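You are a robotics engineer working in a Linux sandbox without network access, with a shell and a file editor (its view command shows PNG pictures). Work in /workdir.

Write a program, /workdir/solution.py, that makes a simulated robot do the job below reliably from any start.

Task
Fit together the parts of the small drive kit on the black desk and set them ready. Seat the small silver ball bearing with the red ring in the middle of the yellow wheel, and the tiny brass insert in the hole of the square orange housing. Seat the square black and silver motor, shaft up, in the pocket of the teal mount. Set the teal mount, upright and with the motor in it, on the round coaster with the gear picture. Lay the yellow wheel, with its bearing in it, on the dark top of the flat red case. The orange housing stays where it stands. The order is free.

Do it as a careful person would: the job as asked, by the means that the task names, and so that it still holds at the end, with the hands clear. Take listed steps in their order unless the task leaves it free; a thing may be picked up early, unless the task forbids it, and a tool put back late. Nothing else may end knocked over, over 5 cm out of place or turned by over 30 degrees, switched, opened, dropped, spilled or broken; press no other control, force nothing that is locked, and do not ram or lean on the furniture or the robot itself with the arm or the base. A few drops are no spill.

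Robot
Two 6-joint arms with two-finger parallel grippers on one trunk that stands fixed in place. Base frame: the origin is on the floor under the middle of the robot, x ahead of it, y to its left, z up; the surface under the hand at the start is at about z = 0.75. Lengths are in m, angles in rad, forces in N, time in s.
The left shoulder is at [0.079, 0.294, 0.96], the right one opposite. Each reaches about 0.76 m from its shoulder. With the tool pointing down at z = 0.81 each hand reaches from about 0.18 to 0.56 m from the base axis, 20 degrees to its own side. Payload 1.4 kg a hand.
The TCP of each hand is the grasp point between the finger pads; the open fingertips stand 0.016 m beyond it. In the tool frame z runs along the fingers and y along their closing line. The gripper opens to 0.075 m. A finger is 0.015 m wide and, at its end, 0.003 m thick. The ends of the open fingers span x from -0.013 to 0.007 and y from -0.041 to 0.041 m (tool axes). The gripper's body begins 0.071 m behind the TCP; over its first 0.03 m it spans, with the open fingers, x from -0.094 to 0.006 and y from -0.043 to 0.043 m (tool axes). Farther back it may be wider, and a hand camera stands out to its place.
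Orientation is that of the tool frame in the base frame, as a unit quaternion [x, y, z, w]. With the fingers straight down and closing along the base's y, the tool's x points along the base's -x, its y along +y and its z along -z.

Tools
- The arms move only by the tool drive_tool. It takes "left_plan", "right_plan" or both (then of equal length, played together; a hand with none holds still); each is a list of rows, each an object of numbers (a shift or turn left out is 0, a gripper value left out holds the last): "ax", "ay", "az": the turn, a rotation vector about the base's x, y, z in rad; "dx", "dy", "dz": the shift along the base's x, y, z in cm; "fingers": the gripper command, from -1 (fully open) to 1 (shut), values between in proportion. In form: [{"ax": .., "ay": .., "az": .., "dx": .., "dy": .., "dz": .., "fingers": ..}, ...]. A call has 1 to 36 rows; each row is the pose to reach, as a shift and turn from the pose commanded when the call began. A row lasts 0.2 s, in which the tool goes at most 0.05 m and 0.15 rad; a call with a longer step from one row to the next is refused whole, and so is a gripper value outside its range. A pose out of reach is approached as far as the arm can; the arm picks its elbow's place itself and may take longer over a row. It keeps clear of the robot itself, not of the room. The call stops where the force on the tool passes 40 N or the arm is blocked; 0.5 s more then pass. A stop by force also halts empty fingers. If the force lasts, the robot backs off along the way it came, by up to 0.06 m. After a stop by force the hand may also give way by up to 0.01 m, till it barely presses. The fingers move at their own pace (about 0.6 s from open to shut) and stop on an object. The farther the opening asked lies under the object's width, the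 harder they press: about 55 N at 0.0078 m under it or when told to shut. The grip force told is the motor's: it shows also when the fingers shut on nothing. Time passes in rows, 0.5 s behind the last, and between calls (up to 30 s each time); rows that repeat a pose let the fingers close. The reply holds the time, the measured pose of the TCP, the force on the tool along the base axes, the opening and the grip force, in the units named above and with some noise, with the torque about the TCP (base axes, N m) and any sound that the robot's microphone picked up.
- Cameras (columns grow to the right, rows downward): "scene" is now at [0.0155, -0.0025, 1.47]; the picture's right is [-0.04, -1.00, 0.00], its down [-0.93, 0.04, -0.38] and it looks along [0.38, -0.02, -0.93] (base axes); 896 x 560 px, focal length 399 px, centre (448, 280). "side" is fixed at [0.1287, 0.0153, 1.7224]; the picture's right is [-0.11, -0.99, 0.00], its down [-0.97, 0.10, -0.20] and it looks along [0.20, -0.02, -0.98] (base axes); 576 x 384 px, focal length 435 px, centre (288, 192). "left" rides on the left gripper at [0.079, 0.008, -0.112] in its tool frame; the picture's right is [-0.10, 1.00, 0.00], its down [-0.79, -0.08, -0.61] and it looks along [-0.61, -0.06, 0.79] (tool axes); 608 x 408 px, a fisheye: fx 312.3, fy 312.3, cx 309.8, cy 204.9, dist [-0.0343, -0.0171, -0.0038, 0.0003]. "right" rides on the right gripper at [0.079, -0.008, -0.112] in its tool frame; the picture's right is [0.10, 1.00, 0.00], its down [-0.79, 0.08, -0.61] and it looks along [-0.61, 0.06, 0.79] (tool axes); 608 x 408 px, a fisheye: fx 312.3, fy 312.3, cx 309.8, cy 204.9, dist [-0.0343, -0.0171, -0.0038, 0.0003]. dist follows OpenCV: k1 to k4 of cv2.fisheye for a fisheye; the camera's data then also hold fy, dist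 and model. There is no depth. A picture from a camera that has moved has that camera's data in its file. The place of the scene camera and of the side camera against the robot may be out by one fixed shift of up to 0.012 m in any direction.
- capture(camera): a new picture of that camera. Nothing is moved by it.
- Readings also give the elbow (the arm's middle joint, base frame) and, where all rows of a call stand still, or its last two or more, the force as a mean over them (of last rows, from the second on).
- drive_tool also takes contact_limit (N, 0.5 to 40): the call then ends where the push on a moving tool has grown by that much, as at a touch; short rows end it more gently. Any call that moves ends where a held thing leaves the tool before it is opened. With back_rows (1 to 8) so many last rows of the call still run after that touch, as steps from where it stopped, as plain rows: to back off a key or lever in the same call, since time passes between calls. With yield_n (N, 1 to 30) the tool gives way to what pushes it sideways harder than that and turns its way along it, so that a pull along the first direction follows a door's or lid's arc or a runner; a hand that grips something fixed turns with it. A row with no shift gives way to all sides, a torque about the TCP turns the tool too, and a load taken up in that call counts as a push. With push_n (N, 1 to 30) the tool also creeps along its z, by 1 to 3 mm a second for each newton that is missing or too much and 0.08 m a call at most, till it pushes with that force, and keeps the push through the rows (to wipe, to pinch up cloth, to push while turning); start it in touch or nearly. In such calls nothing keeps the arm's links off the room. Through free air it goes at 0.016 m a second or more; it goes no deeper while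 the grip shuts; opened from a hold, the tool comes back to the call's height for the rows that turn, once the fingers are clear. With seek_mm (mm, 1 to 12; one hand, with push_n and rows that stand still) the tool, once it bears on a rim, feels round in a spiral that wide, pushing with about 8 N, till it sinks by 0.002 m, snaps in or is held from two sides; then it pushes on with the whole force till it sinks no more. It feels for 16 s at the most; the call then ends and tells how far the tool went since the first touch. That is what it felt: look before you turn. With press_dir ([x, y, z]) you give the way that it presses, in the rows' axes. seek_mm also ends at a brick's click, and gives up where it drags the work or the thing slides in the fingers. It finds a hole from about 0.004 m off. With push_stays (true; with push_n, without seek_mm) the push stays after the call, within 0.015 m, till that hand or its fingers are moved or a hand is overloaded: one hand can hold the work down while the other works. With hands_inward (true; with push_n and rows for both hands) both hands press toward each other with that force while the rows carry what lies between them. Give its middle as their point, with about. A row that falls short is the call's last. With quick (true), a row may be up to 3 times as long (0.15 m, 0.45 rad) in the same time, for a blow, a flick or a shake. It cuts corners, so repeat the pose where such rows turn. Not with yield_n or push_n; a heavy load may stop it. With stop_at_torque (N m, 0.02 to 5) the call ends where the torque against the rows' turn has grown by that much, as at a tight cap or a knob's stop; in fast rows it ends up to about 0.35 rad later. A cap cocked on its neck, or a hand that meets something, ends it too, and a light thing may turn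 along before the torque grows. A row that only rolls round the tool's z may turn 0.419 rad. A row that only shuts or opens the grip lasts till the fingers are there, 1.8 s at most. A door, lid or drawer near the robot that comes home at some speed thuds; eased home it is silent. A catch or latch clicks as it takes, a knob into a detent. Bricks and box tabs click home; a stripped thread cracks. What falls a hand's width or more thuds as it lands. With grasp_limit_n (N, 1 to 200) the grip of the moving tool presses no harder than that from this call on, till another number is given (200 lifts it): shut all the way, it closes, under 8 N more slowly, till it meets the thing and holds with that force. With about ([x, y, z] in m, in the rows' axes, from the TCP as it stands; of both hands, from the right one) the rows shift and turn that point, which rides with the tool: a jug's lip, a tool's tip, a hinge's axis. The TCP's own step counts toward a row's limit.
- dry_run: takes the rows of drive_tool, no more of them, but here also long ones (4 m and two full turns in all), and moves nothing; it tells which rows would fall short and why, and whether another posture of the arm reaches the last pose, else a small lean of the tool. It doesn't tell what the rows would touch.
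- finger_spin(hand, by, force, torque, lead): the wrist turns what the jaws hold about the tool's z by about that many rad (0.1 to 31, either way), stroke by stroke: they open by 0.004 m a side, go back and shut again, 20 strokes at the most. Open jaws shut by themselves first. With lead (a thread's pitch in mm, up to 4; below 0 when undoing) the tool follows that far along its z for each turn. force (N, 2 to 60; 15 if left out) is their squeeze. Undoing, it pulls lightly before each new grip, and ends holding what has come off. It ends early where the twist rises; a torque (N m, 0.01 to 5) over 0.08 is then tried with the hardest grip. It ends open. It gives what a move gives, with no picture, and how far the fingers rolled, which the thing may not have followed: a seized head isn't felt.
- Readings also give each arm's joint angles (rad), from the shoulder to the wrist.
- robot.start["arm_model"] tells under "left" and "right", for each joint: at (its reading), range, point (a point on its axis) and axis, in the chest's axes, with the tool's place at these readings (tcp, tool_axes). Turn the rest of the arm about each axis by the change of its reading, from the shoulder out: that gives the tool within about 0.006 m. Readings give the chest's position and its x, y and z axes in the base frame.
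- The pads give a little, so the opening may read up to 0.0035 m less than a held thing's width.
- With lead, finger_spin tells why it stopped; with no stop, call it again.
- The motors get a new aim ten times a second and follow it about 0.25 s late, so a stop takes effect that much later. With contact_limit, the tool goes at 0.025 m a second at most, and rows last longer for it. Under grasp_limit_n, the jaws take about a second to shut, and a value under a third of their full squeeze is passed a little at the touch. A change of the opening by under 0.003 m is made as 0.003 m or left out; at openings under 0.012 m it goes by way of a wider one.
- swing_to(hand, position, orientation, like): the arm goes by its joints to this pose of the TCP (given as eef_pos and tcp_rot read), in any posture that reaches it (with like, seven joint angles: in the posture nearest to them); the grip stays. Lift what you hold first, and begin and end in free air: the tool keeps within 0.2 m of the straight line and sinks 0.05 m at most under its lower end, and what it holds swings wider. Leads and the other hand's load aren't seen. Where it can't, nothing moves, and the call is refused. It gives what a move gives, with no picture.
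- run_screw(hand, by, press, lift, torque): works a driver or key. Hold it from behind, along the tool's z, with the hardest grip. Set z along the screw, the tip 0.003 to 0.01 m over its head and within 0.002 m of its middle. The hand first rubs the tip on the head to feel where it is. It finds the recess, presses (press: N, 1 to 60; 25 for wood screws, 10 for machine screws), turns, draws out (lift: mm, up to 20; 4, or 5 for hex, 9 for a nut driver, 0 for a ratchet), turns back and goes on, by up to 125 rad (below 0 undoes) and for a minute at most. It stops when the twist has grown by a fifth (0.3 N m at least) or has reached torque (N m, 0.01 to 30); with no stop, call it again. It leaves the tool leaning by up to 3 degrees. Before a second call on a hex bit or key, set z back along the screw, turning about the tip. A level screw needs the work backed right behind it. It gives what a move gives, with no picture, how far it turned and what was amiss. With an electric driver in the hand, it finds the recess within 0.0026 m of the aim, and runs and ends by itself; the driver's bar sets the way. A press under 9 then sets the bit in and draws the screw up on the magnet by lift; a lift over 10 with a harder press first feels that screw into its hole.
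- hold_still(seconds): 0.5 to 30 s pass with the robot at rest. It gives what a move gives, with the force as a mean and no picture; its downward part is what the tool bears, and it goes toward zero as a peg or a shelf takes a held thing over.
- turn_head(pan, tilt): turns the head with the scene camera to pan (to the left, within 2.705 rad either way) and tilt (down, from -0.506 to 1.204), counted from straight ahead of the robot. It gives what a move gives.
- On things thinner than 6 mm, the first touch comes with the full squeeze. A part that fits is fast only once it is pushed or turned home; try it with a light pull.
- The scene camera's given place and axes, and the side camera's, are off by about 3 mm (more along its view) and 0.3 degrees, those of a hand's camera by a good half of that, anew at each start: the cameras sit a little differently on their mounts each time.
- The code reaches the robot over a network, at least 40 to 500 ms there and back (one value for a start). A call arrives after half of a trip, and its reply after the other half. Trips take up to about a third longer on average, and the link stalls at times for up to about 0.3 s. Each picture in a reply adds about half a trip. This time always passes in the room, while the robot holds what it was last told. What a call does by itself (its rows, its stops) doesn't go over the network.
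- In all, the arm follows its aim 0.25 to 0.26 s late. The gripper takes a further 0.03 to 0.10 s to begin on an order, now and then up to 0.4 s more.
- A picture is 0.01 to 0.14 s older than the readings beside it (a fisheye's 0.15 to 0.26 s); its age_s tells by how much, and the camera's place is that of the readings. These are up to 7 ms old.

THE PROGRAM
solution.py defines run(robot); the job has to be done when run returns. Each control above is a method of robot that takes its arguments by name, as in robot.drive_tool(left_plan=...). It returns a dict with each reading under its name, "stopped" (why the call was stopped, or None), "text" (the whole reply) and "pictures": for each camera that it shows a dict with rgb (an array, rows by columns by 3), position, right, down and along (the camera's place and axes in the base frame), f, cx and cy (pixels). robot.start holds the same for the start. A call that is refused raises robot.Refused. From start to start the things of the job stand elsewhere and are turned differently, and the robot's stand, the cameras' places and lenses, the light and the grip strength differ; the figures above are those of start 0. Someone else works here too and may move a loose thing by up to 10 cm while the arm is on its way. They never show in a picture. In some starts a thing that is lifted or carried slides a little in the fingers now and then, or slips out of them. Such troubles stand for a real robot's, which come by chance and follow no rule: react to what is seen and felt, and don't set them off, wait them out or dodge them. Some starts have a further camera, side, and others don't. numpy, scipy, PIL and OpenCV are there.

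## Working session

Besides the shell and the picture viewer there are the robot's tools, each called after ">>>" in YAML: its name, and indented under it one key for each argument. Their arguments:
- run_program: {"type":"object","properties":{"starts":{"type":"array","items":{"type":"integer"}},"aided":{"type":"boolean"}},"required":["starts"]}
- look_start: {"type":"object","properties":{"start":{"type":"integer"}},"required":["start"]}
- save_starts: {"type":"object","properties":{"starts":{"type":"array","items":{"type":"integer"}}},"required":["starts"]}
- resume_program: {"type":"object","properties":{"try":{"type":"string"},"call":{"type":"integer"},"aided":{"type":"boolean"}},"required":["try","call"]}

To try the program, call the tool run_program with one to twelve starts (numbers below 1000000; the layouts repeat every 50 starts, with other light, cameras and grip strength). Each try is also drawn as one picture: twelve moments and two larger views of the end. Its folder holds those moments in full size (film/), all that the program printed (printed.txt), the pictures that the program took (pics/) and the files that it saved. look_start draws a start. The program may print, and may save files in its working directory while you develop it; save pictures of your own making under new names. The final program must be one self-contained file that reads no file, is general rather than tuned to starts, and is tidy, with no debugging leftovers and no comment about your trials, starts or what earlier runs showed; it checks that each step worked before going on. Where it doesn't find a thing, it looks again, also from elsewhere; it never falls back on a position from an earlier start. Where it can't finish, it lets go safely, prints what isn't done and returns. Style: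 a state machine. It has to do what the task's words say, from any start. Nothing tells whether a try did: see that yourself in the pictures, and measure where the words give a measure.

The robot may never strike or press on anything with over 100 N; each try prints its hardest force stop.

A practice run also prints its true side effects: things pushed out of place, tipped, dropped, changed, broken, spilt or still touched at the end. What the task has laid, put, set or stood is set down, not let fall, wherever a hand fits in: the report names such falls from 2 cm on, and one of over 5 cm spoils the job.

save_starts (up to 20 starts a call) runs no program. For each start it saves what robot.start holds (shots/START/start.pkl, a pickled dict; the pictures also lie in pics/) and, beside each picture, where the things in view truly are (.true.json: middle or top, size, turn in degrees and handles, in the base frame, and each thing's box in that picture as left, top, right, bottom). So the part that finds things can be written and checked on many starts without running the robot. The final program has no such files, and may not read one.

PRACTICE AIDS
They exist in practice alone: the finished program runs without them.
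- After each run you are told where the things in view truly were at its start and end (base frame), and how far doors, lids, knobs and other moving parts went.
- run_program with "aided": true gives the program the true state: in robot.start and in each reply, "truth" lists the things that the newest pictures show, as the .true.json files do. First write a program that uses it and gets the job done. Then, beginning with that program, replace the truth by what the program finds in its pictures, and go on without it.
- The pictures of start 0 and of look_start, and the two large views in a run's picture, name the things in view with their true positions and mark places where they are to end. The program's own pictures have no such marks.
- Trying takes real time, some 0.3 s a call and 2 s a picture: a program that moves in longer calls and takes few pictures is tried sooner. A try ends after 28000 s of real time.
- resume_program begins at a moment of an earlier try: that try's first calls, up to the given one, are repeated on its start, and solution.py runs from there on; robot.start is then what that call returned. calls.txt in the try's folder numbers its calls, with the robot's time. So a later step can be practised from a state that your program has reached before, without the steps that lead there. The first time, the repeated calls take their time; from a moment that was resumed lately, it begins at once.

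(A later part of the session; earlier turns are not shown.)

```bash
cd /workdir && cat src/d_arm.py src/e_world.py
```

```text
# ------------------------------------------------------------------------------ the arms

class Stopped(Exception):
    """A move ended early."""


class Arm:
    """Kinematics and motion of one arm. Joint values are those that the motors read."""

    JOINTS = [0, 1, 3, 4, 5, 6]
    STIFFNESS = np.array([80, 80, 80, 15, 10, 10.0])
    FRICTION = np.array([3, 11, 5.5, 4, 4.5, 5]) * 1e-3
    STRAIGHT_ELBOW = 0.6

    def __init__(self, robot, side):
        self.robot, self.side = robot, side
        model, chest = robot.start["arm_model"][side], np.array(robot.start["chest position"])
        self.q = self.rest = np.array(model["at"])[self.JOINTS]
        self.low, self.high = np.array(model["range"])[self.JOINTS].T + [[0.01], [-0.01]]
        self.low[2] = max(self.low[2], self.STRAIGHT_ELBOW)
        self.pivots = np.array(model["point"])[self.JOINTS] + chest
        self.axes = unit(np.array(model["axis"])[self.JOINTS])
        self.twists = [np.block([[skew(axis), np.cross(pivot, axis)[:, None]], [np.zeros((1, 4))]])
                       for axis, pivot in zip(self.axes, self.pivots)]
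        self.home = frame(Rotation.from_matrix(np.array(model["tool_axes"]).T).as_matrix(), model["tcp"] + chest)
        self.aim = self.home
        self.load = 0.0
        self.opening = robot.start[side + "_gripper_width"]
        told = View(side, robot.start["pictures"][side]).told
        self.mount = frame(self.home[:3, :3].T @ told[:3, :3], CAMERA_PLACES[side])
        self.camera_bias = (told - self.home @ self.mount)[:3, 3]
        self.finger_shift = np.zeros(3)
        self.finger_views = []

    def forward(self, q):
        """Tool poses, Jacobians and joint places for one or many postures."""
        pose = np.broadcast_to(np.eye(4), q.shape[:-1] + (4, 4))
        pivots, axes = [], []
        for k, twist in enumerate(self.twists):
            pivots.append(pose[..., :3, :3] @ self.pivots[k] + pose[..., :3, 3])
            axes.append(pose[..., :3, :3] @ self.axes[k])
            angle = (q[..., k] - self.rest[k])[..., None, None]
            pose = pose @ (np.eye(4) + np.sin(angle) * twist + (1 - np.cos(angle)) * (twist @ twist))
        pose, pivots, axes = pose @ self.home, np.stack(pivots, -2), np.stack(axes, -2)
        jacobian = np.concatenate([np.cross(axes, pose[..., None, :3, 3] - pivots), axes], -1)
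        return pose, np.swapaxes(jacobian, -1, -2), pivots

    def inverse(self, goals, offset=0.0, start=None):
        """The joint values whose sum with offset comes nearest to the goals, and the misses."""
        q = np.broadcast_to(self.rest if start is None else start, goals.shape[:-2] + (6,))
        weight = np.array([1, 1, 1, 0.15, 0.15, 0.15])
        for _ in range(40):
            pose, jacobian, _ = self.forward(q + offset)
            error = np.concatenate([(goals - pose)[..., :3, 3], turn_between(pose, goals)], -1) * weight
            miss = np.linalg.norm(error, axis=-1)
            rates, damping = np.swapaxes(jacobian, -1, -2) * weight, (1e-6 + 0.05 * miss ** 2)[..., None, None]
            for _ in range(2):
                normal = rates @ np.swapaxes(rates, -1, -2) + damping * np.eye(6)
                step = np.linalg.solve(normal, rates @ error[..., None])[..., 0]
                rates = rates * np.where(step < 0, q > self.low, q < self.high)[..., None]
            longest = np.abs(step).max(-1, keepdims=True)
            if longest.max() < 1e-6:
                break
            q = np.clip(q + step * 0.4 / np.maximum(longest, 0.4), self.low, self.high)
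        return q, miss

    def read(self, reply):
        """Takes the joint values from a reply, sharpened by the finer reading of the TCP."""
        q = np.array(reply[self.side + "_joint angles"])[self.JOINTS]
        pose, jacobian, _ = self.forward(q)
        self.q = q + np.linalg.pinv(jacobian[:3]) @ (reply[self.side + "_eef_pos"] - pose[:3, 3])
        self.opening = reply[self.side + "_gripper_width"]

    def at_rest(self, view):
        """Whether the hand's camera took its picture where the last reading puts it."""
        pose = shifted(view.told, -self.camera_bias) @ np.linalg.inv(self.mount)
        return np.linalg.norm((pose - self.forward(self.q)[0])[:3, 3]) < 1.3 * MM

    def sag(self, q, force):
        """How far the joints give under a downward force at the fingertips."""
        pose, jacobian, _ = self.forward(q)
        rise = jacobian[2] + np.cross(jacobian[3:].T, pose[:3, :3] @ TIP)[:, 2]
        return -force * rise / self.STIFFNESS

    def send(self, aims, opening=None):
        """Drives through commanded poses, in as many rows as the limits of a row need."""
        poses = [self.aim]
        for aim in aims:
            length = max(np.linalg.norm((aim - poses[-1])[:3, 3]) / 0.045,
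                         np.linalg.norm(turn_between(poses[-1], aim)) / 0.13)
            poses.extend(between(poses[-1], aim, max(1, math.ceil(length))))
        grip = {} if opening is None else {"fingers": float(np.clip(1 - 2 * opening / OPEN, -1, 1))}
        for first in range(1, len(poses), 36):
            rows = [dict(zip(("dx", "dy", "dz", "ax", "ay", "az"),
                             np.r_[100 * (pose - self.aim)[:3, 3], turn_between(self.aim, pose)].tolist()), **grip)
                    for pose in poses[first:first + 36]]
            reply = self.robot.drive_tool(**{self.side + "_plan": rows})
            self.read(reply)
            if reply["stopped"]:
                self.aim = self.forward(self.q)[0]
                raise Stopped(reply["stopped"])
            self.aim = poses[first + len(rows) - 1]

    def follow(self, path, opening=None):
        """Moves through postures in free air, each joint commanded ahead by its friction and sag."""
        lead = self.inverse(self.aim, start=self.q)[0] - self.q + self.sag(self.q, self.load)
        lead, last, commands = np.clip(lead, -self.FRICTION, self.FRICTION), self.q, []
        for q in path:
            moving = np.abs(q - last) > 1.5e-3
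            lead, last = np.where(moving, np.sign(q - last) * self.FRICTION, lead), np.where(moving, q, last)
            commands.append(q + lead - self.sag(q, self.load))
        self.send(self.forward(np.clip(commands + commands[-1:], self.low, self.high))[0], opening)
        believed = self.inverse(self.aim, start=self.q)[0] + 0.4 * (self.q - path[-1])
        self.aim = self.forward(believed)[0]

    def nudge(self, shift):
        """Shifts the command without turning it, which the joints follow most finely."""
        count = 2 + int(np.linalg.norm(shift) / (4 * MM))
        goal = shifted(self.aim, shift)
        self.send([*between(self.aim, goal, count), goal])

    def grip(self, opening):
        self.send([self.aim] * 2, opening)

    def find_fingers(self, view):
        """Measures where the wide open fingers truly are against the camera, from their outline."""
        if len(self.finger_views) >= 6 or self.opening < OPEN - 5 * MM:
            return
        self.finger_views.append((view.contrast(), both_fingers(FINGER_OUTLINE, self.opening)))
        to_camera, shift = np.linalg.inv(self.mount), np.zeros(3)
        for pitch, count in ((1 * MM, 8), (0.4 * MM, 3), (0.1 * MM, 4)):
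            steps = np.arange(-count, count + 1) * pitch
            trials = shift + np.stack(np.meshgrid(steps, steps, steps), -1).reshape(-1, 3)
            score = sum(view.sample(contrast, view.image(mapped(to_camera, outline + trials[:, None]))).sum(1)
                        for contrast, outline in self.finger_views)
            shift = trials[score.argmax()]
        self.finger_shift = shift


# ------------------------------------------------------------------- what is where (filter)

LOST = "lost"
Level = namedtuple("Level", "centre reach")


class World:
    """A Kalman filter over the poses of the things and the errors of the hands and cameras.

    A thing's pose is kept in the frame of its parent: the room (None), a hand or another
    thing; the parent of a thing that has to be searched for is LOST. Jacobians give the twist
    (velocity at the origin, turn) for a change of the state.
    """

    DRIFT = np.array([2.5 * MM] * 3 + [0.005] * 3)
    BACKLASH = np.array([1.2, 0.6, 0.6, 1.0, 1.0, 2.0]) * 1e-3
    FIXED_CAMERA = [7 * MM] * 3 + [0.006] * 3
    HAND = [0.035] * 6 + [5 * MM] * 3 + list(DRIFT)

    def __init__(self, arms):
        self.arms = arms
        spreads = {"scene": self.FIXED_CAMERA, "side": self.FIXED_CAMERA, "left": self.HAND, "right": self.HAND,
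                   **{name: [0.0] * 6 for name in SHAPES}}
        ends = np.cumsum([len(spread) for spread in spreads.values()])
        self.slots = {name: np.arange(end - len(spreads[name]), end) for name, end in zip(spreads, ends)}
        self.state = np.zeros(ends[-1])
        self.covariance = np.diag(np.concatenate(list(spreads.values())) ** 2)
        self.local, self.parent = {}, dict.fromkeys(SHAPES, LOST)
        self.last_look = {side: arm.home for side, arm in arms.items()}

    # Poses.

    @staticmethod
    def lever(axes, place):
        return np.block([[axes, skew(place) @ axes], [np.zeros((3, 3)), axes]])

    def hand(self, side, q):
        """The true tool poses for joint readings."""
        error = self.state[self.slots[side]]
        pose = self.arms[side].forward(q + error[:6])[0]
        return frame(turn(error[12:]) @ pose[..., :3, :3], pose[..., :3, 3] + pose[..., :3, :3] @ error[6:9] + error[9:12])

    def joints(self, side, poses, start=None):
        """The joint readings for true tool poses, and by how much they miss them."""
        error = self.state[self.slots[side]]
        axes = turn(-error[12:]) @ poses[..., :3, :3]
        return self.arms[side].inverse(frame(axes, poses[..., :3, 3] - axes @ error[6:9] - error[9:12]), error[:6], start)

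    def locate(self, name):
        """The pose of a thing or hand in the base frame, and its Jacobian."""
        jacobian = np.zeros((6, len(self.state)))
        if name is None:
            return np.eye(4), jacobian
        slot = self.slots[name]
        if name in SIDES:
            q = self.arms[name].q
            pose, rates = self.hand(name, q), self.arms[name].forward(q + self.state[slot[:6]])[1]
            jacobian[:, slot] = self.lever(np.eye(3), pose[:3, 3]) @ np.c_[rates, np.pad(pose[:3, :3], ((0, 3), (0, 0))), np.eye(6)]
            return pose, jacobian
        base, jacobian = self.locate(self.parent[name])
        pose = base @ self.corrected(self.local[name], slot)
        jacobian[:, slot] = self.lever(base[:3, :3], pose[:3, 3])
        return pose, jacobian

    def corrected(self, pose, slot):
        return frame(turn(self.state[slot[3:]]) @ pose[:3, :3], pose[:3, 3] + self.state[slot[:3]])

    def pose(self, name):
        return self.locate(name)[0]

    def relative(self, name, to):
        return np.linalg.inv(self.pose(to)) @ self.pose(name)

    def aim_camera(self, view):
        """Gives the view its true pose and what the robot hides in it; returns the Jacobian."""
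        if view.camera in SIDES:
            pose, jacobian = self.locate(view.camera)
            view.pose = pose @ self.arms[view.camera].mount
            view.blocks = self.fingers(view.camera, pose, self.arms[view.camera].opening)
            return jacobian
        slot, jacobian = self.slots[view.camera], np.zeros((6, len(self.state)))
        view.pose = self.corrected(view.told, slot)
        view.blocks = view.blocks or [block for side in SIDES for block in self.limbs(side)]
        jacobian[:, slot] = self.lever(np.eye(3), view.eye)
        return jacobian

    def fingers(self, side, pose, opening):
        """The solids of the fingers and the palm of a hand at this pose."""
        shifts = self.arms[side].finger_shift + np.outer((0.5, -0.5, 0), (0, opening, 0))
        return [(solid, shifted(pose, pose[:3, :3] @ shift)) for solid, shift in zip(FINGER_SOLIDS + [PALM_SOLID], shifts)]

    def limbs(self, side):
        pivots = self.arms[side].forward(self.arms[side].q)[2]
        links = [Solid((pivots[ends, None] + 0.04 * CUBE).reshape(-1, 3)) for ends in ([1, 2], [2, 3], [3, 4, 5])]
        hand = self.pose(side)
        return [(link, np.eye(4)) for link in links] + [(HAND_SOLID, hand)] + self.fingers(side, hand, self.arms[side].opening)

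    def family(self, name):
        """The thing or hand with all that rides on it."""
        return [name] + [member for child, parent in self.parent.items() if parent == name for member in self.family(child)]

    def known(self):
        return [name for root in (None, *SIDES) for name in self.family(root)[1:]]

    def solids(self, but=()):
        poses = {name: self.pose(name) for name in self.known() if name not in but}
        return [(solid, pose) for name, pose in poses.items() for solid in SHAPES[name].solids]

    # Changes.

    def put(self, name, local, spread, parent=None):
        """Starts a thing afresh at a pose in its parent's frame."""
        slot = self.slots[name]
        self.local[name], self.parent[name] = local, parent
        self.state[slot] = self.covariance[slot] = self.covariance[:, slot] = 0
        self.loosen(name, spread)

    def loosen(self, name, spread):
        slot = self.slots[name]
        self.covariance[slot, slot] += np.square(spread)

    def attach(self, name, parent):
        """Lets a thing ride on another parent from now on."""
        (pose, jacobian), (base, base_jacobian) = self.locate(name), self.locate(parent)
        slot, change = self.slots[name], np.eye(len(self.state))
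        change[slot] = np.linalg.solve(self.lever(base[:3, :3], pose[:3, 3]), jacobian - base_jacobian)
        self.covariance = change @ self.covariance @ change.T
        self.local[name], self.parent[name], self.state[slot] = np.linalg.inv(base) @ pose, parent, 0

    def slide_along_sight(self, name, side, rise):
        """Corrects a held thing's height by touch, so that it stays where the hand's camera sees it."""
        local, up = self.relative(name, side), self.pose(side)[2, :3]
        sight = mapped(local, SHAPES[name].top * UP)[0] - self.arms[side].mount[:3, 3]
        self.local[name] = shifted(self.local[name], sight * rise / (sight @ up))

    def drift(self, side):
        """A hand's error wanders as it moves from one picture to the next."""
        pose, rates, _ = self.arms[side].forward(self.arms[side].q)
        way = np.linalg.norm((pose - self.last_look[side])[:3, 3]) + 0.1 * np.linalg.norm(turn_between(self.last_look[side], pose))
        slot, kept = self.slots[side][9:], math.exp(-way / 0.8)
        self.state[slot] *= kept
        self.covariance[slot] *= kept
        self.covariance[:, slot] *= kept
        self.covariance[np.ix_(slot, slot)] += np.diag(self.DRIFT ** 2 * (1 - kept ** 2)) + rates * self.BACKLASH ** 2 @ rates.T
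        self.last_look[side] = pose

    def posterior(self, prior, information, pull):
        """The state and covariance after measurements that were linearised at the present state."""
        covariance = np.linalg.solve(np.eye(len(prior)) + self.covariance @ information, self.covariance)
        return prior + covariance @ (pull + information @ (self.state - prior)), (covariance + covariance.T) / 2

    # Matching models to a picture.

    def obstacles(self, name, place):
        """The solids that may hide a thing whose foot is at this place."""
        return [(solid, pose) for solid, pose in self.solids(self.family(name))
                if mapped(pose, solid.corners)[:, 2].max() > place[2] + 4 * MM]

    def setting(self, name, pose):
        """What may hide a thing at this pose, its riders included, and the conditions that its edges go by."""
        at_host = HOSTS.get(name) in self.known() and np.hypot(*(pose - self.pose(HOSTS[name]))[:2, 3]) < 14 * MM
        riders = [(solid, pose @ self.corrected(self.local[rider], self.slots[rider]))
                  for rider in SHAPES if self.parent[rider] == name for solid in SHAPES[rider].solids]
        return self.obstacles(name, pose[:3, 3]) + riders, ["at" if at_host else "apart"] + ["empty"] * (not riders)

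    def outline(self, view, name):
        pose = self.pose(name)
        return view.outline(SHAPES[name], pose, *self.setting(name, pose))

    def match(self, view, name, pose, reach, yaws):
        """Slides and turns a thing's outline; gives the score, the shift in pixels and the turn."""
        shape, best = SHAPES[name], (0.0, np.zeros(2), 0.0)
        size = shape.radius * view.scale(pose[:3, 3])
        blur, setting = 0.9 if reach < 6 or size < 30 else 1.8, self.setting(name, pose)
        for yaw in yaws:
            outline = view.outline(shape, pose @ upright(np.zeros(3), yaw), *setting)
            if len(outline.index) >= 10 and outline.share > 0.3:
                score, shift = view.slide(shape, outline, reach, blur)
                best = max(best, (score, shift, yaw), key=lambda found: found[0])
        return best

    def allow_sliding(self, view, name):
        """Loosens a held thing in the fingers, the more the farther its picture has shifted."""
        self.aim_camera(view)
        pose = self.pose(name)
        score, shift, _ = self.match(view, name, pose, 14, [0.0])
        way = 0.1 * MM + 2 * (score > 0.55) * max(0, np.abs(shift).max() - 1) / view.scale(pose[:3, 3])
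        self.loosen(name, (way, 0, way, 0, min(0.08, SHAPES[name].radius * (0.5 + way / MM)), 0))

    def match_all(self, view, covariance):
        """Each thing's best match near where it is expected, as weighted measurements."""
        camera, found = self.aim_camera(view), {}
        for name in self.known():
            pose, jacobian = self.locate(name)
            middle = pose[:3, 3] + pose[:3, 2] * SHAPES[name].top
            rows = np.vstack([view.jacobian(middle[None])[0] @ np.c_[np.eye(3), -skew(middle)],
                              np.r_[0, 0, 0, pose[:3, 2]]]) @ (jacobian - camera)
            spread = np.sqrt(np.diag(rows @ covariance @ rows.T))
            count = min(3, int(2.5 * spread[2] / 0.07)) if SHAPES[name].period else 0
            score, shift, yaw = self.match(view, name, pose, 3.5 * spread[:2].max() + 3, 0.07 * np.arange(-count, count + 1))
            if score > 0.45:
                weight = np.array([1 / 1.2, 1 / 1.2, 1 / 0.04 if count else 0])
                found[name] = (rows * weight[:, None], np.r_[shift, yaw] * weight)
        return found

    def agreeing(self, found, prior):
        """Drops matches until the rest agree with each other and with the filter."""
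        def misfit(names):
            if not names:
                return 0.0
            rows, offsets = (np.concatenate(column) for column in zip(*(found[name] for name in names)))
            offsets = offsets + rows @ (self.state - prior)
            return offsets @ np.linalg.solve(rows @ self.covariance @ rows.T + np.eye(len(rows)), offsets)

        names = list(found)
        while names:
            fewer = min(([name for name in names if name != out] for out in names), key=misfit)
            if misfit(names) - misfit(fewer) < 18:
                break
            names = fewer
        return names

    def measure(self, view, name, camera, reach):
        """What a thing's edges tell the filter, and the share of them that lie where expected."""
        shape, outline = SHAPES[name], self.outline(view, name)
        if len(outline.index) < 8:
            return 0.0, 0.0, 0.0
        offset, strength = view.edges(shape, outline, reach)
        slope = np.einsum("ni,nij->nj", outline.normals, view.jacobian(outline.points))
        groups = shape.group[outline.index, None] == np.arange(len(shape.edges))
        swell = groups * np.hypot(0.15, 0.1 * MM * np.linalg.norm(slope, axis=1, keepdims=True))
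        rows = np.c_[slope, np.cross(outline.points, slope), swell, 0.15 * outline.normals, offset]
        weight = strength ** 2 / (strength ** 2 + 25) / 0.5 ** 2 / (1 + (offset / (0.35 * reach)) ** 2)
        sums = rows.T * weight @ rows
        bias = sums[6:-1]
        sums = sums - bias.T @ np.linalg.solve(bias[:, 6:-1] + np.eye(len(bias)), bias)
        jacobian = self.locate(name)[1] - camera
        return (jacobian.T @ sums[:6, :6] @ jacobian, jacobian.T @ sums[:6, -1],
                np.mean((strength > 0) & (np.abs(offset) < 1)))

    def observe(self, view):
        """Updates the filter from a picture. Tells for each thing in plain view if it was there."""
        if view.camera in SIDES:
            self.drift(view.camera)
        prior, covariance = self.state.copy(), self.covariance
        for _ in range(2):
            found = self.match_all(view, covariance)
            seen = self.agreeing(found, prior)
            rows = [found[name] for name in seen]
            self.state, covariance = self.posterior(prior, sum((a.T @ a for a, _ in rows), 0 * covariance),
                                                    sum((a.T @ b for a, b in rows), 0 * prior))
        for reach in (3.5, 2.5, 2, 2):
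            camera = self.aim_camera(view)
            fits = {name: self.measure(view, name, camera, reach) for name in seen}
            if reach == 2:
                seen = [name for name in seen if fits[name][2] > 0.4]
            self.state, covariance = self.posterior(prior, sum((fits[name][0] for name in seen), 0 * covariance),
                                                    sum((fits[name][1] for name in seen), 0 * prior))
        self.covariance = covariance
        self.aim_camera(view)
        return {name: name in seen for name in self.known() if name in seen or (
            self.outline(view, name).share > 0.6 and unit(view.eye - self.pose(name)[:3, 3])[2] > STEEP)}

    def levels(self, name, near):
        """Where else than on the desk a thing may stand: at its goal, or on a wider thing near a place."""
        levels = []
        for other in set(self.family(None)[1:]) - set(self.family(name)):
            shape, place, step = SHAPES[other], self.pose(other)[:3, 3], GOALS.get((name, other))
            close = near is not None and np.hypot(*(place - near)[:2]) < shape.radius + 25 * MM
            if (step and step.seat == step.mouth) or (close and shape.radius > SHAPES[name].radius):
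                levels.append(Level(place + shape.top * UP, 0.9 * shape.radius))
            if step and step.seat < step.mouth and close:
                levels.append(Level(place + step.seat * UP, 0))
        return levels

    def search(self, view, name, level, wrong=()):
        """The best score and pose for a thing that stands on a level."""
        shape, best = SHAPES[name], (0.0, None)
        yaws = np.arange(0, shape.period, 0.2) if shape.period else [0.0]
        blobs = view.blobs(shape, *level, self.obstacles(name, level.centre)) if level.reach else [(level.centre, 1)]
        blobs = [(place, merit) for place, merit in blobs if all(np.linalg.norm(place - other) > 15 * MM for other in wrong)]
        for place, merit in blobs[:8]:
            pose = upright(place)
            for slack, trials in ((0.5 * shape.radius, yaws), (0, (-0.07, 0, 0.07) if shape.period else yaws)):
                score, shift, yaw = self.match(view, name, pose, 3 + slack * view.scale(place), trials)
                rates = view.jacobian(pose[None, :3, 3] + UP * shape.top)[0, :, :2]
                pose = shifted(pose, np.r_[np.linalg.solve(rates, shift), 0]) @ upright(np.zeros(3), yaw)
            best = max(best, (score * merit * view.tint(shape, pose), pose), key=lambda found: found[0])
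        return best
```

```bash
cd /workdir && cat src/f_plan.py; cat instr.py devtail.py summ.py tv.sh build.py
```

```text
# ------------------------------------------------------------------------------ planning

Plan = namedtuple("Plan", "cost side tilt heading")
Way = namedtuple("Way", "cost yaw corners")


def approach_opening(part):
    return min(OPEN, GRIPS[part].width + 20 * MM)


def release_opening(part):
    return GRIPS[part].width + 12 * MM


def keyed(step):
    """Whether the part goes into its host at quarter turns only."""
    return step.seat < step.mouth and SHAPES[step.part].period > 0


class Planner:
    """Chooses hands, tilts, headings and ways that are in reach and clear of everything.

    A hold is the pose of the tool in the frame of the part that it grips.
    """

    TILTS = np.radians([0, 8, 15, 20, 25, 30, 34, 38, -10, -20])
    HEADINGS = np.radians(np.arange(-180, 180, 15))
    QUARTERS = np.arange(4) * math.pi / 2
    PLATE_FRONT, PLATE_TOP = 0.16, 0.93
    HEADROOM = DESK + 0.08
    ABOVE = 14 * MM

    def __init__(self, world):
        self.world = world
        self.back = math.inf

    def grasp(self, side, foot, heading, tilt, tips):
        """Tool poses that grip an upright part with the lowest fingertip corner tips over its foot."""
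        axes, corner = tool_axes(heading, tilt), np.clip(tilt / 0.3, -1, 1) * (TIP_HALF - 1.5 * MM)
        tip = foot + UP * (tips + (TIP_HALF - abs(corner)) * abs(math.sin(tilt)))
        return frame(axes, tip - axes @ (TIP + self.world.arms[side].finger_shift + [corner, 0, 0]))

    def target(self, step):
        return shifted(self.world.pose(step.host), step.spot)

    def release_height(self, side, step, hold):
        """The height of the part's foot in its host when it is seated or the fingertips are down."""
        tips = mapped(hold, TIP + self.world.arms[side].finger_shift)[0, 2] - TIP_HALF * abs(hold[2, 0])
        return max(step.seat, step.mouth - tips)

    def clearance(self, side, q, poses, opening, but, load=None):
        """The least gap between the hand with its load and the things, the desk and the robot."""
        arm = self.world.arms[side]
        points = mapped(poses, both_fingers(FINGER_SKIN, opening) + arm.finger_shift)
        if load is not None:
            points = np.concatenate([points, load], 1)
        balls = np.concatenate([mapped(poses, HAND_BALLS[:, :3]), arm.forward(q)[2][:, 3:5]], 1)
        radii = np.r_[HAND_BALLS[:, 3], 0.05, 0.04]
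        x, z = balls[..., 0], balls[..., 2]
        room = np.minimum.reduce([z - DESK, np.maximum(x - self.PLATE_FRONT, z - self.PLATE_TOP),
                                  np.maximum(self.back - x, self.HEADROOM - z)])
        gap = (room - radii).min(1)
        points, radii = np.concatenate([points, balls], 1), np.r_[np.zeros(points.shape[1]), radii]
        for solid, pose in self.world.solids(but):
            gap = np.minimum(gap, (solid.distance(pose, points) - radii).min(1))
        return gap

    def costs(self, side, poses, opening, but, load=None):
        """How awkward each pose is; inf where it is out of reach or in collision."""
        arm = self.world.arms[side]
        q, miss = self.world.joints(side, poses)
        margin = np.minimum(q - arm.low, arm.high - q).min(1)
        gap = self.clearance(side, q, poses, opening, but, load)
        cost = (10 * np.maximum(0, 0.15 - margin) + 100 * np.maximum(0, 12 * MM - gap)
                + 0.05 * q[:, 5] ** 2 + 2 * np.maximum(0, 1 - q[:, 2]) ** 2)
        return np.where((miss < 0.5 * MM) & (margin > 0.02) & (gap > 1.5 * MM), cost, np.inf)

    def placings(self, side, step, hold):
        """The costs and the part's yaws of the ways to put it in place with this hold, best first."""
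        target, but, costs = self.target(step), self.world.family(step.part) + [step.host], []
        yaws = yaw_of(target) + self.QUARTERS if keyed(step) else self.HEADINGS
        for height in (self.release_height(side, step, hold), step.mouth + self.ABOVE):
            poses = upright(target[:3, 3] + UP * height, yaws)
            costs.append(self.costs(side, poses @ hold, release_opening(step.part), but, mapped(poses, SHAPES[step.part].base)))
        return sorted(zip(np.maximum(*costs), yaws))

    def route(self, side, part, hold, start, goal):
        """A low, clear way for the held part between two tool poses, as a list of corners, or None."""
        load, but = mapped(np.linalg.inv(hold), SHAPES[part].base), self.world.family(part)
        across = unit(np.cross(UP, (goal - start)[:3, 3]))
        first, last = self.world.joints(side, np.array([start, goal]))[0]
        swing = self.world.arms[side].forward(first)[1][5] @ (last - first)
        swing += wrapped(yaw_of(goal) - yaw_of(start) - swing)
        for rise in np.array([0, 8, 16, 30, 45, 65]) * MM:
            end = shifted(goal, rise * UP)
            begin = shifted(start, (end - start)[2, 3] * UP)
            for aside in (0, 0.05, -0.05, 0.1, -0.1):
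                middle = frame(turn(swing / 2 * UP) @ begin[:3, :3], (begin + end)[:3, 3] / 2 + aside * across)
                poses = np.vstack([between(begin, middle, 14), between(middle, end, 14)])
                q, miss = self.world.joints(side, poses)
                gap = self.clearance(side, q, poses, GRIPS[part].width, but, mapped(poses, load))
                if miss.max() < 0.5 * MM and gap.min() > 9 * MM:
                    return [begin, middle, end]
        return None

    def way(self, side, step, hold, start, budget=math.inf):
        """The best way to take the part from the tool pose start to its place, if it costs less than budget."""
        for cost, yaw in self.placings(side, step, hold)[:3]:
            goal = upright(self.target(step)[:3, 3] + UP * (step.mouth + self.ABOVE), yaw) @ hold
            corners = cost < budget and self.route(side, step.part, hold, start, goal)
            if corners:
                return Way(cost, yaw, corners)
        return None

    def plan(self, step):
        """The least awkward way to pick the part for a step, or None."""
        part, square = self.world.pose(step.part), SHAPES[step.part].period > 0
        headings = yaw_of(part) + self.QUARTERS if square else self.HEADINGS
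        best = Plan(math.inf, None, None, None)
        for tilt in self.TILTS:
            for side in SIDES:
                if abs(tilt) >= best.cost:
                    continue
                poses = self.grasp(side, part[:3, 3], headings, tilt, GRIPS[step.part].tips)
                costs = abs(tilt) + np.maximum(*(self.costs(side, shifted(poses, rise * UP), approach_opening(step.part), ())
                                                 for rise in (0, 35 * MM)))
                for k in np.argsort(costs)[:1 + square]:
                    hold, budget = np.linalg.inv(part) @ poses[k], best.cost - costs[k] if costs[k] < best.cost else 0
                    way = budget and self.way(side, step, hold, poses[k], budget)
                    if way:
                        best = Plan(costs[k] + way.cost, side, tilt, headings[k])
        return best if best.side else None

    def viewpoint(self, side, place):
        """The cost and the pose from which the hand's camera best sees a place, and from a new side."""
        arm, hand = self.world.arms[side], self.world.pose(side)
        steps, eye = np.arange(-0.12, 0.13, 0.03), arm.mount[:3, 3]
        poses = np.array([frame(tool_axes(heading, tilt), (place[0] + x, place[1] + y, DESK + HOVER + TIP[2]))
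                          for heading in (-1.2, -0.6, 0, 0.6, 1.2) for tilt in (0, 0.35) for x in steps for y in steps])
        local = mapped(np.linalg.inv(poses), place[None])[:, 0]
        clear = unit(local - eye) @ arm.mount[:3, 2] > 0.85
        for solid, pose in self.world.fingers(side, np.eye(4), OPEN):
            clear &= np.isinf(solid.entry(pose, eye, local, 12 * MM))
        poses = poses[clear]
        sights = (poses @ arm.mount)[:, :3, 3] - place
        novelty = np.arccos(np.minimum(unit(sights) @ unit(mapped(hand, eye)[0] - place), 1))
        costs = (self.costs(side, poses, OPEN, ()) + 4 * np.linalg.norm(sights, axis=1) + 4 * np.maximum(0, 0.45 - novelty)
                 + 3 * np.maximum(0, 0.85 - unit(sights)[:, 2]) + 0.2 * np.linalg.norm(turn_between(hand, poses), axis=1))
        return costs.min(), poses[costs.argmin()]

    def to_desk(self, part, near):
        """A step that takes the part to the nearest roomy spot on the desk."""
        spots = np.array([(x, y, DESK) for x in np.arange(0.3, 0.5, 0.01) for y in np.arange(-0.2, 0.2, 0.01)])
        room = np.min([solid.distance(pose, spots + 4 * MM * UP) for solid, pose in self.world.solids(self.world.family(part))], 0)
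        merit = 4 * np.minimum(room, SHAPES[part].radius + 35 * MM) - np.linalg.norm(spots - near, axis=1)
        return Step(part, None, 0.0, 0.0, 3 * MM, tuple(spots[merit.argmax()]))
_TN={'wheel':'idler wheel','housing':'sensor housing','mount':'motor mount','coaster':'coaster','case':'memory card case','bearing':'ball bearing','insert':'threaded insert','motor':'stepper motor'}
def _instrument(G,J,F,say,onlook=None):
    """G: module globals; F has k, last, truth"""
    import numpy as np, types, time
    M=types.SimpleNamespace(**G); W=J.world
    fm=lambda v:'['+' '.join(f'{x:.1f}' for x in np.ravel(v))+']'
    names=list(M.Job.__dict__); states=names[names.index('begin'):names.index('report')+1]
    for n in states:
        def wrap(n,f):
            def g():
                x=f' {J.plan.side} tilt {np.degrees(J.plan.tilt):.0f} head {np.degrees(J.plan.heading):.0f} cost {J.plan.cost:.2f} -> {J.step.host}' if n=='approach' else ''
                say(0,f'[{F.k} t={F.last["clock"]:.0f} cpu={time.process_time():.0f}] {n} {J.step.part if J.step else ""}{x}')
                return f()
            g.__name__=n
            return g
        setattr(J,n,wrap(n,getattr(J,n)))
    observe=W.observe
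    def ob(view,*x,**k):
        s=observe(view,*x,**k); t=f'   {F.k} {view.camera[:5]} '+' '.join((n[:3] if ok else '!'+n[:3].upper()) for n,ok in s.items())
        kn=W.known()
        if J.step and view.camera in M.SIDES and J.step.part in kn and J.step.host in kn:
            p,h=J.step.part,J.step.host; sd=view.camera; H=W.pose(sd); tip=M.mapped(H,M.TIP+J.arms[sd].finger_shift)[0]
            Rh=M.turn(M.yaw_of(H)*M.UP)
            if W.parent[p]==sd or W.parent[p]==h:
                L=W.relative(p,sd); P=W.pose(p); t+=f' | p-h {fm((P[:3,3]-W.pose(h)[:3,3])@Rh*1000)} lean {fm(np.degrees(P[:3,2]@Rh)[:2])}'
                if M.SHAPES[p].period: t+=f' yaw {np.degrees(M.wrapped(M.yaw_of(P)-M.yaw_of(W.pose(h)),np.pi/2)):.1f}'
                if W.parent[p]==sd: t+=f' in {fm((L[:3,3]-J.arms[sd].finger_shift)*1000)} w {J.arms[sd].opening*1000:.1f}'
                else: t+=f' tip-p {fm((tip-P[:3,3])@Rh*1000)}'
                if _TN[p] in F.truth and _TN[h] in F.truth:
                    T=F.truth[_TN[p]]; t+=f' TRUE {fm((np.array(T["centre"])-[*F.truth[_TN[h]]["centre"][:2],.75+T["size"][2]/2])@Rh*1000)}'
            else: t+=f' | tip-p {fm((tip-W.pose(p)[:3,3])@Rh*1000)} fs {fm(J.arms[sd].finger_shift*1000)}'
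        say(1,t)
        if onlook: onlook(M,J,F,s,view)
        return s
    W.observe=ob
    search=W.search
    def se(view,name,*x,**k):
        r=search(view,name,*x,**k)
        if r[1] is not None:
            T=F.truth.get(_TN[name]); say(1,f'     search {name} {r[0]:.2f} {fm(r[1][:3,3]*1000)}'+(f' true {fm(np.array(T["centre"])*1000)}' if T else ''))
        return r
    W.search=se
    for arm in J.arms.values():
        def wrap(arm,name,f):
            def g(*x,**k):
                tip=lambda q:M.mapped(arm.forward(np.array(q))[0],M.TIP)[0]*1000
                p0=tip(arm.q)
                try: f(*x,**k)
                except M.Stopped as e: say(0,f'      {F.k} {name} STOPPED {e}'); raise
                t=f'n{len(x[0])} err {fm(tip(arm.q)-tip(x[0][-1]))}' if name=='follow' else fm(np.array(x[0])*(1 if name=='press' else 1000))
                say(2,f'      {F.k} {name} {t} went {fm(tip(arm.q)-p0)} F{fm(F.last.get(arm.side+"_mean force",F.last[arm.side+"_wrist_force"]))} w {arm.opening*1000:.1f}')
            return g
        for name in ('follow','nudge','grip'):
            setattr(arm,name,wrap(arm,name,getattr(arm,name)))
import pickle as _pk, traceback as _tb
class _Rec:
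    def __init__(s, robot):
        s._r = robot; s.start = s.last = robot.start; s.Refused = robot.Refused; s.truth = {}; s.k = 0; s._log = [('start', {}, s._strip(robot.start))]
    def _strip(s, o):
        o = dict(o)
        for t in o.get('truth', []): s.truth[t['name']] = t
        if o.get('pictures'): o['pictures'] = {c: dict(p, rgb=cv2.imencode('.png', p['rgb'])[1]) for c, p in o['pictures'].items()}
        return o
    def __getattr__(s, n):
        def f(**kw):
            s.k += 1
            try: o = getattr(s._r, n)(**kw)
            except s._r.Refused as e:
                s._log.append((n, kw, {'refused': str(e)})); raise
            if n != 'capture': s.last = o
            s._log.append((n, kw, s._strip(o))); return o
        return f
def run(robot):
    r = _Rec(robot); out = open('trace.txt', 'w')
    try:
        J = Job(r); _instrument(globals(), J, r, lambda l, t: print(t, file=out, flush=True)); J.run()
    except Exception: _tb.print_exc()
    finally: _pk.dump(r._log, open('log.pkl', 'wb'))
"""summ.py RUNPREFIX: one line of states per try"""
import sys,glob,re,pickle,numpy as np
from instr import _TN
for d in sorted(glob.glob('runs/'+sys.argv[1]+'_start*'),key=lambda d:int(d.split('start')[1])):
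    T=open(d+'/trace.txt').read(); out=[]
    for m in re.finditer(r'^\[(\d+) t=(\d+) cpu=\d+\] (\w+) ?(\w*)(.*)$',T,re.M):
        k,t,s,p,x=m.groups()
        if s=='approach': x=x.split(); out.append(f'\n   {k}:{p}>{x[-1]} {x[0][0]}{x[2]}/{x[4]} c{x[6]}')
        elif s=='lower': out.append('L')
        elif s not in ('choose','survey','align','grasp','release','check','begin','carry','report'): out.append(f'{s.upper()}@{k}')
    print(d,f't={t} calls={k}',open(d+'/printed.txt').read().strip()[-300:].replace('The kit is fitted together and set ready.','OK'),' '.join(out).replace('L L','LL').replace('L L','LL'))
#!/bin/bash
# tv.sh RUN from to : trace lines between calls
awk -v a=$2 -v b=$3 '{k=$1; gsub(/\[/,"",k); if (k ~ /^[0-9]+$/) c=k+0; if (c>=a && c<=b) print}' runs/$1/trace.txt | sed 's/ cpu=[0-9]*//; s/  */ /g' | cut -c1-${4:-190}
import glob,sys
s='\n\n\n'.join(open(f).read().strip() for f in sorted(glob.glob('src/[a-z]_*.py')))+'\n'
open('prog.py','w').write(s)
if 'final' not in sys.argv: s+='\n\n#DEVTAIL\n'+open('instr.py').read()+open('devtail.py').read()
open('solution.py' if len(sys.argv)>1 else '/dev/null','w').write(s)
```

>>> run_program:
  starts: [8,9,10,11]
  aided: true

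```text
start 8: the program ran to its end; ended at 277 s after 170 calls; force stops 0; side effects: none; picture: runs/016_start8/film.png
truly, at the start (base frame, m): ball bearing middle [0.385, 0.139, 0.753], turned 179.0 degrees; idler wheel middle [0.352, 0.219, 0.758], turned -87.0 degrees; threaded insert middle [0.376, 0.172, 0.754], turned -120.0 degrees; sensor housing middle [0.322, 0.095, 0.762], turned 54.0 degrees; stepper motor middle [0.36, -0.148, 0.78], turned -73.0 degrees; motor mount middle [0.375, -0.001, 0.762], turned -148.0 degrees; coaster middle [0.5, 0.03, 0.754], turned 0.0 degrees; memory card case middle [0.539, 0.171, 0.76], turned -172.0 degrees; mouse mat middle [0.432, 0.47, 0.751], turned -48.0 degrees; marker pen middle [0.678, 0.127, 0.845], turned 0.0 degrees; computer mouse middle [0.47, 0.51, 0.771], turned -40.0 degrees; marker pen middle [0.678, 0.093, 0.835], turned 0.0 degrees; marker pen middle [0.712, 0.127, 0.85], turned 0.0 degrees; moon lamp middle [0.685, -0.085, 0.893], turned -60.0 degrees; marker pen middle [0.712, 0.093, 0.84], turned 0.0 degrees; pen cup middle [0.695, 0.11, 0.802], turned 0.0 degrees
truly, at the end (base frame, m): ball bearing middle [0.543, 0.17, 0.786], turned -165.0 degrees; idler wheel middle [0.542, 0.171, 0.778], turned -83.0 degrees; threaded insert middle [0.322, 0.097, 0.774], turned -105.0 degrees; sensor housing middle [0.324, 0.097, 0.762], turned 54.0 degrees; stepper motor middle [0.502, 0.031, 0.793], turned 135.0 degrees; motor mount middle [0.504, 0.031, 0.77], turned 45.0 degrees; coaster middle [0.5, 0.03, 0.754], turned 0.0 degrees; memory card case middle [0.539, 0.171, 0.76], turned -172.0 degrees; mouse mat middle [0.432, 0.47, 0.751], turned -48.0 degrees;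 computer mouse middle [0.47, 0.51, 0.771], turned -40.0 degrees; small printer print head middle [0.51, -0.455, 0.778], slid to 0.0 (shut -0.135, open 0.005); small printer arm middle [0.531, -0.46, 0.777], slid to -0.0003 (shut -0.112, open 0.08); keyboard enter key middle [0.242, 0.758, 0.772], slid to -0.0 (shut 0.0, open 0.002); wide monitor power button middle [0.597, 0.621, 0.924], slid to -0.0 (shut 0.0, open 0.002); round sign middle [0.45, -0.385, 0.626], turned -90.0 degrees; small printer start button middle [0.41, -0.498, 0.604], slid to -0.0 (shut 0.0, open 0.002)
truly, parts that move: wide monitor power button slides from 0 (shut) to 2 (open) mm: -0 at the start, -0 to -0 on the way, -0 at the end; small printer print head slides from -135 (shut) to 5 (open) mm: 0 at the start, 0 to 0 on the way, 0 at the end; small printer arm slides from -112 (shut) to 80 (open) mm: -0.3 at the start, -0.3 to -0.3 on the way, -0.3 at the end; small printer start button slides from 0 (shut) to 2 (open) mm: -0 at the start, -0 to -0 on the way, -0 at the end; small printer bed slides from -10 (shut) to 120 (open) mm: -0 at the start, -0 to -0 on the way, -0 at the end; keyboard enter key slides from 0 (shut) to 2 (open) mm: -0 at the start, -0 to -0 on the way, -0 at the end; upright monitor power button slides from 0 (shut) to 2 (open) mm: -0 at the start, -0 to -0 on the way, -0 at the end; moon lamp power button slides from 0 (shut) to 2 (open) mm: -0 at the start, -0 to -0 on the way, -0 at the end
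The kit is fitted together and set ready.

start 9: the program ran to its end; ended at 274 s after 178 calls; force stops 0; side effects: none; picture: runs/016_start9/film.png
truly, at the start (base frame, m): ball bearing middle [0.414, 0.175, 0.753], turned -73.0 degrees; idler wheel middle [0.269, 0.083, 0.758], turned 0.0 degrees; threaded insert middle [0.381, 0.135, 0.754], turned 110.0 degrees; sensor housing middle [0.383, 0.084, 0.762], turned 85.0 degrees; stepper motor middle [0.365, -0.211, 0.78], turned 46.0 degrees; motor mount middle [0.327, -0.088, 0.762], turned -47.0 degrees; coaster middle [0.464, -0.082, 0.754], turned 171.0 degrees; memory card case middle [0.517, 0.152, 0.76], turned 11.0 degrees; mouse mat middle [0.432, 0.42, 0.751], turned -48.0 degrees; computer mouse middle [0.47, 0.46, 0.771], turned -40.0 degrees; moon lamp power button middle [0.638, -0.162, 0.806], slid to -0.0 (shut 0.0, open 0.002); moon lamp middle [0.685, -0.135, 0.893], turned -60.0 degrees; marker pen middle [0.678, 0.077, 0.845], turned 0.0 degrees; marker pen middle [0.678, 0.043, 0.835], turned 0.0 degrees; marker pen middle [0.712, 0.077, 0.85], turned 0.0 degrees; pen cup middle [0.695, 0.06, 0.802], turned 0.0 degrees
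truly, at the end (base frame, m): ball bearing middle [0.522, 0.151, 0.786], turned -32.0 degrees; idler wheel middle [0.522, 0.15, 0.778], turned 85.0 degrees; threaded insert middle [0.382, 0.081, 0.774], turned 5.0 degrees; sensor housing middle [0.381, 0.083, 0.762], turned 85.0 degrees; stepper motor middle [0.464, -0.082, 0.793], turned 165.0 degrees; motor mount middle [0.465, -0.082, 0.77], turned 75.0 degrees; coaster middle [0.464, -0.082, 0.754], turned 171.0 degrees; memory card case middle [0.517, 0.152, 0.76], turned 11.0 degrees; mouse mat middle [0.432, 0.42, 0.751], turned -48.0 degrees; computer mouse middle [0.47, 0.46, 0.771], turned -40.0 degrees; small printer print head middle [0.51, -0.505, 0.778], slid to 0.0 (shut -0.135, open 0.005); small printer arm middle [0.531, -0.51, 0.777], slid to -0.0003 (shut -0.112, open 0.08); keyboard enter key middle [0.242, 0.708, 0.772], slid to -0.0 (shut 0.0, open 0.002); wide monitor power button middle [0.597, 0.571, 0.924], slid to -0.0 (shut 0.0, open 0.002); keyboard escape key middle [0.268, 0.738, 0.772], slid to -0.0 (shut 0.0, open 0.002); round sign middle [0.45, -0.435, 0.626], turned -90.0 degrees
truly, parts that move: moon lamp power button slides from 0 (shut) to 2 (open) mm: -0 at the start, -0 to -0 on the way, -0 at the end; keyboard enter key slides from 0 (shut) to 2 (open) mm: -0 at the start, -0 to -0 on the way, -0 at the end; wide monitor power button slides from 0 (shut) to 2 (open) mm: -0 at the start, -0 to -0 on the way, -0 at the end; keyboard escape key slides from 0 (shut) to 2 (open) mm: -0 at the start, -0 to -0 on the way, -0 at the end; small printer print head slides from -135 (shut) to 5 (open) mm: 0 at the start, 0 to 0 on the way, 0 at the end; small printer arm slides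 from -112 (shut) to 80 (open) mm: -0.3 at the start, -0.3 to -0.3 on the way, -0.3 at the end; upright monitor power button slides from 0 (shut) to 2 (open) mm: -0 at the start, -0 to -0 on the way, -0 at the end; small printer bed slides from -10 (shut) to 120 (open) mm: -0 at the start, -0 to -0 on the way, -0 at the end
The kit is fitted together and set ready.

start 10: the program ran to its end; ended at 286 s after 203 calls; force stops 0; side effects: none; picture: runs/016_start10/film.png
truly, at the start (base frame, m): ball bearing middle [0.439, 0.159, 0.753], turned 109.0 degrees; idler wheel middle [0.333, 0.166, 0.758], turned 49.0 degrees; threaded insert middle [0.44, 0.01, 0.754], turned -68.0 degrees; sensor housing middle [0.447, 0.094, 0.762], turned -85.0 degrees; stepper motor middle [0.446, -0.138, 0.78], turned -125.0 degrees; motor mount middle [0.335, -0.047, 0.762], turned -59.0 degrees; coaster middle [0.517, -0.028, 0.754], turned -85.0 degrees; memory card case middle [0.579, 0.11, 0.76], turned -164.0 degrees; mouse mat middle [0.482, 0.42, 0.751], turned -48.0 degrees; computer mouse middle [0.52, 0.46, 0.771], turned -40.0 degrees; moon lamp middle [0.735, -0.135, 0.893], turned -60.0 degrees; marker pen middle [0.728, 0.077, 0.845], turned 0.0 degrees; marker pen middle [0.728, 0.043, 0.835], turned 0.0 degrees
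truly, at the end (base frame, m): ball bearing middle [0.584, 0.108, 0.786], turned 110.0 degrees; idler wheel middle [0.583, 0.108, 0.778], turned 94.0 degrees; threaded insert middle [0.448, 0.093, 0.774], turned 7.0 degrees; sensor housing middle [0.447, 0.094, 0.762], turned -85.0 degrees; stepper motor middle [0.517, -0.029, 0.793], turned 120.0 degrees; motor mount middle [0.516, -0.029, 0.77], turned -149.0 degrees; coaster middle [0.517, -0.028, 0.754], turned -84.0 degrees; memory card case middle [0.579, 0.11, 0.76], turned -164.0 degrees; mouse mat middle [0.482, 0.42, 0.751], turned -48.0 degrees; computer mouse middle [0.52, 0.46, 0.771], turned -40.0 degrees; keyboard enter key middle [0.292, 0.708, 0.772], slid to -0.0 (shut 0.0, open 0.002); small printer print head middle [0.56, -0.505, 0.778], slid to 0.0 (shut -0.135, open 0.005); keyboard escape key middle [0.318, 0.738, 0.772], slid to -0.0 (shut 0.0, open 0.002); small printer arm middle [0.581, -0.51, 0.777], slid to -0.0003 (shut -0.112, open 0.08); keyboard middle [0.222, 0.76, 0.762], turned -41.0 degrees; wide monitor power button middle [0.647, 0.571, 0.924], slid to -0.0 (shut 0.0, open 0.002)
truly, parts that move: keyboard enter key slides from 0 (shut) to 2 (open) mm: -0 at the start, -0 to -0 on the way, -0 at the end; keyboard escape key slides from 0 (shut) to 2 (open) mm: -0 at the start, -0 to -0 on the way, -0 at the end; keyboard space key slides from 0 (shut) to 2 (open) mm: -0 at the start, -0 to -0 on the way, -0 at the end; wide monitor power button slides from 0 (shut) to 2 (open) mm: -0 at the start, -0 to -0 on the way, -0 at the end; small printer print head slides from -135 (shut) to 5 (open) mm: 0 at the start, 0 to 0 on the way, 0 at the end; small printer arm slides from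 -112 (shut) to 80 (open) mm: -0.3 at the start, -0.3 to -0.3 on the way, -0.3 at the end; moon lamp power button slides from 0 (shut) to 2 (open) mm: -0 at the start, -0 to -0 on the way, -0 at the end; upright monitor power button slides from 0 (shut) to 2 (open) mm: -0 at the start, -0 to -0 on the way, -0 at the end
The kit is fitted together and set ready.

start 11: the program ran to its end; ended at 263 s after 188 calls; force stops 0; side effects: none; picture: runs/016_start11/film.png
truly, at the start (base frame, m): ball bearing middle [0.541, 0.202, 0.753], turned -95.0 degrees; idler wheel middle [0.46, 0.221, 0.758], turned 25.0 degrees; sensor housing middle [0.376, 0.121, 0.762], turned 85.0 degrees; stepper motor middle [0.373, -0.145, 0.78], turned 69.0 degrees; motor mount middle [0.41, -0.026, 0.762], turned -16.0 degrees; coaster middle [0.542, -0.071, 0.754], turned -63.0 degrees; memory card case middle [0.635, 0.159, 0.76], turned -78.0 degrees; mouse mat middle [0.532, 0.47, 0.751], turned -48.0 degrees; computer mouse middle [0.57, 0.51, 0.771], turned -40.0 degrees
truly, at the end (base frame, m): ball bearing middle [0.637, 0.158, 0.786], turned 175.0 degrees; idler wheel middle [0.637, 0.158, 0.778], turned 26.0 degrees; threaded insert middle [0.377, 0.12, 0.774], turned -33.0 degrees; sensor housing middle [0.377, 0.12, 0.762], turned 85.0 degrees; stepper motor middle [0.546, -0.067, 0.793], turned 120.0 degrees; motor mount middle [0.545, -0.069, 0.77], turned 30.0 degrees; coaster middle [0.545, -0.07, 0.754], turned -62.0 degrees; memory card case middle [0.635, 0.159, 0.76], turned -78.0 degrees; mouse mat middle [0.532, 0.47, 0.751], turned -48.0 degrees; computer mouse middle [0.57, 0.51, 0.771], turned -40.0 degrees; keyboard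 enter key middle [0.342, 0.758, 0.772], slid to -0.0 (shut 0.0, open 0.002); small printer print head middle [0.61, -0.455, 0.778], slid to 0.0 (shut -0.135, open 0.005); small printer arm middle [0.631, -0.46, 0.777], slid to -0.0003 (shut -0.112, open 0.08); keyboard escape key middle [0.368, 0.788, 0.772], slid to -0.0 (shut 0.0, open 0.002)
truly, parts that move: keyboard enter key slides from 0 (shut) to 2 (open) mm: -0 at the start, -0 to -0 on the way, -0 at the end; keyboard escape key slides from 0 (shut) to 2 (open) mm: -0 at the start, -0 to -0 on the way, -0 at the end; keyboard space key slides from 0 (shut) to 2 (open) mm: -0 at the start, -0 to -0 on the way, -0 at the end; small printer print head slides from -135 (shut) to 5 (open) mm: 0 at the start, 0 to 0 on the way, 0 at the end; small printer arm slides from -112 (shut) to 80 (open) mm: -0.3 at the start, -0.3 to -0.3 on the way, -0.3 at the end; upright monitor power button slides from 0 (shut) to 2 (open) mm: -0 at the start, -0 to -0 on the way, -0 at the end; moon lamp power button slides from 0 (shut) to 2 (open) mm: -0 at the start, -0 to -0 on the way, -0 at the end; small printer bed slides from -10 (shut) to 120 (open) mm: -0 at the start, -0 to -0 on the way, -0 at the end
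The kit is fitted together and set ready.
```

```bash
cd /workdir && export OMP_NUM_THREADS=1 OPENBLAS_NUM_THREADS=1 && timeout 100 python summ.py 016; ls runs/016_start8
```

```text
runs/016_start8 t=276 calls=170 OK 
   4:insert>housing l0/-60 c0.17 L 
   36:bearing>wheel l0/-30 c0.17 L 
   71:motor>mount r0/17 c0.20 L 
   107:wheel>case l34/0 c0.77 L 
   136:mount>coaster l-10/32 c0.64 L
runs/016_start9 t=273 calls=178 OK 
   4:insert>housing l0/60 c0.26 L 
   39:bearing>wheel l0/-15 c0.17 LL 
   80:motor>mount r0/46 c0.21 L 
   115:wheel>case l34/-90 c0.79 L 
   148:mount>coaster r0/313 c0.37 L
runs/016_start10 t=286 calls=203 OK 
   4:insert>housing l0/-105 c0.21 LL 
   43:bearing>wheel l0/15 c0.18 LL 
   89:motor>mount r0/54 c0.21 SEEK@91 
   98:motor>mount r0/49 c0.23 L 
   138:wheel>case l34/-45 c0.76 L 
   171:mount>coaster r20/121 c0.70 L
runs/016_start11 t=263 calls=188 OK 
   4:insert>housing l20/-15 c0.54 L 
   38:bearing>wheel l0/75 c0.29 L 
   76:motor>mount r0/68 c0.24 LL 
   120:wheel>case l38/0 c0.83 L 
   154:mount>coaster r20/344 c0.64 L
calls.txt
film
film.png
log.pkl
pics
printed.txt
solution.py
trace.txt
```

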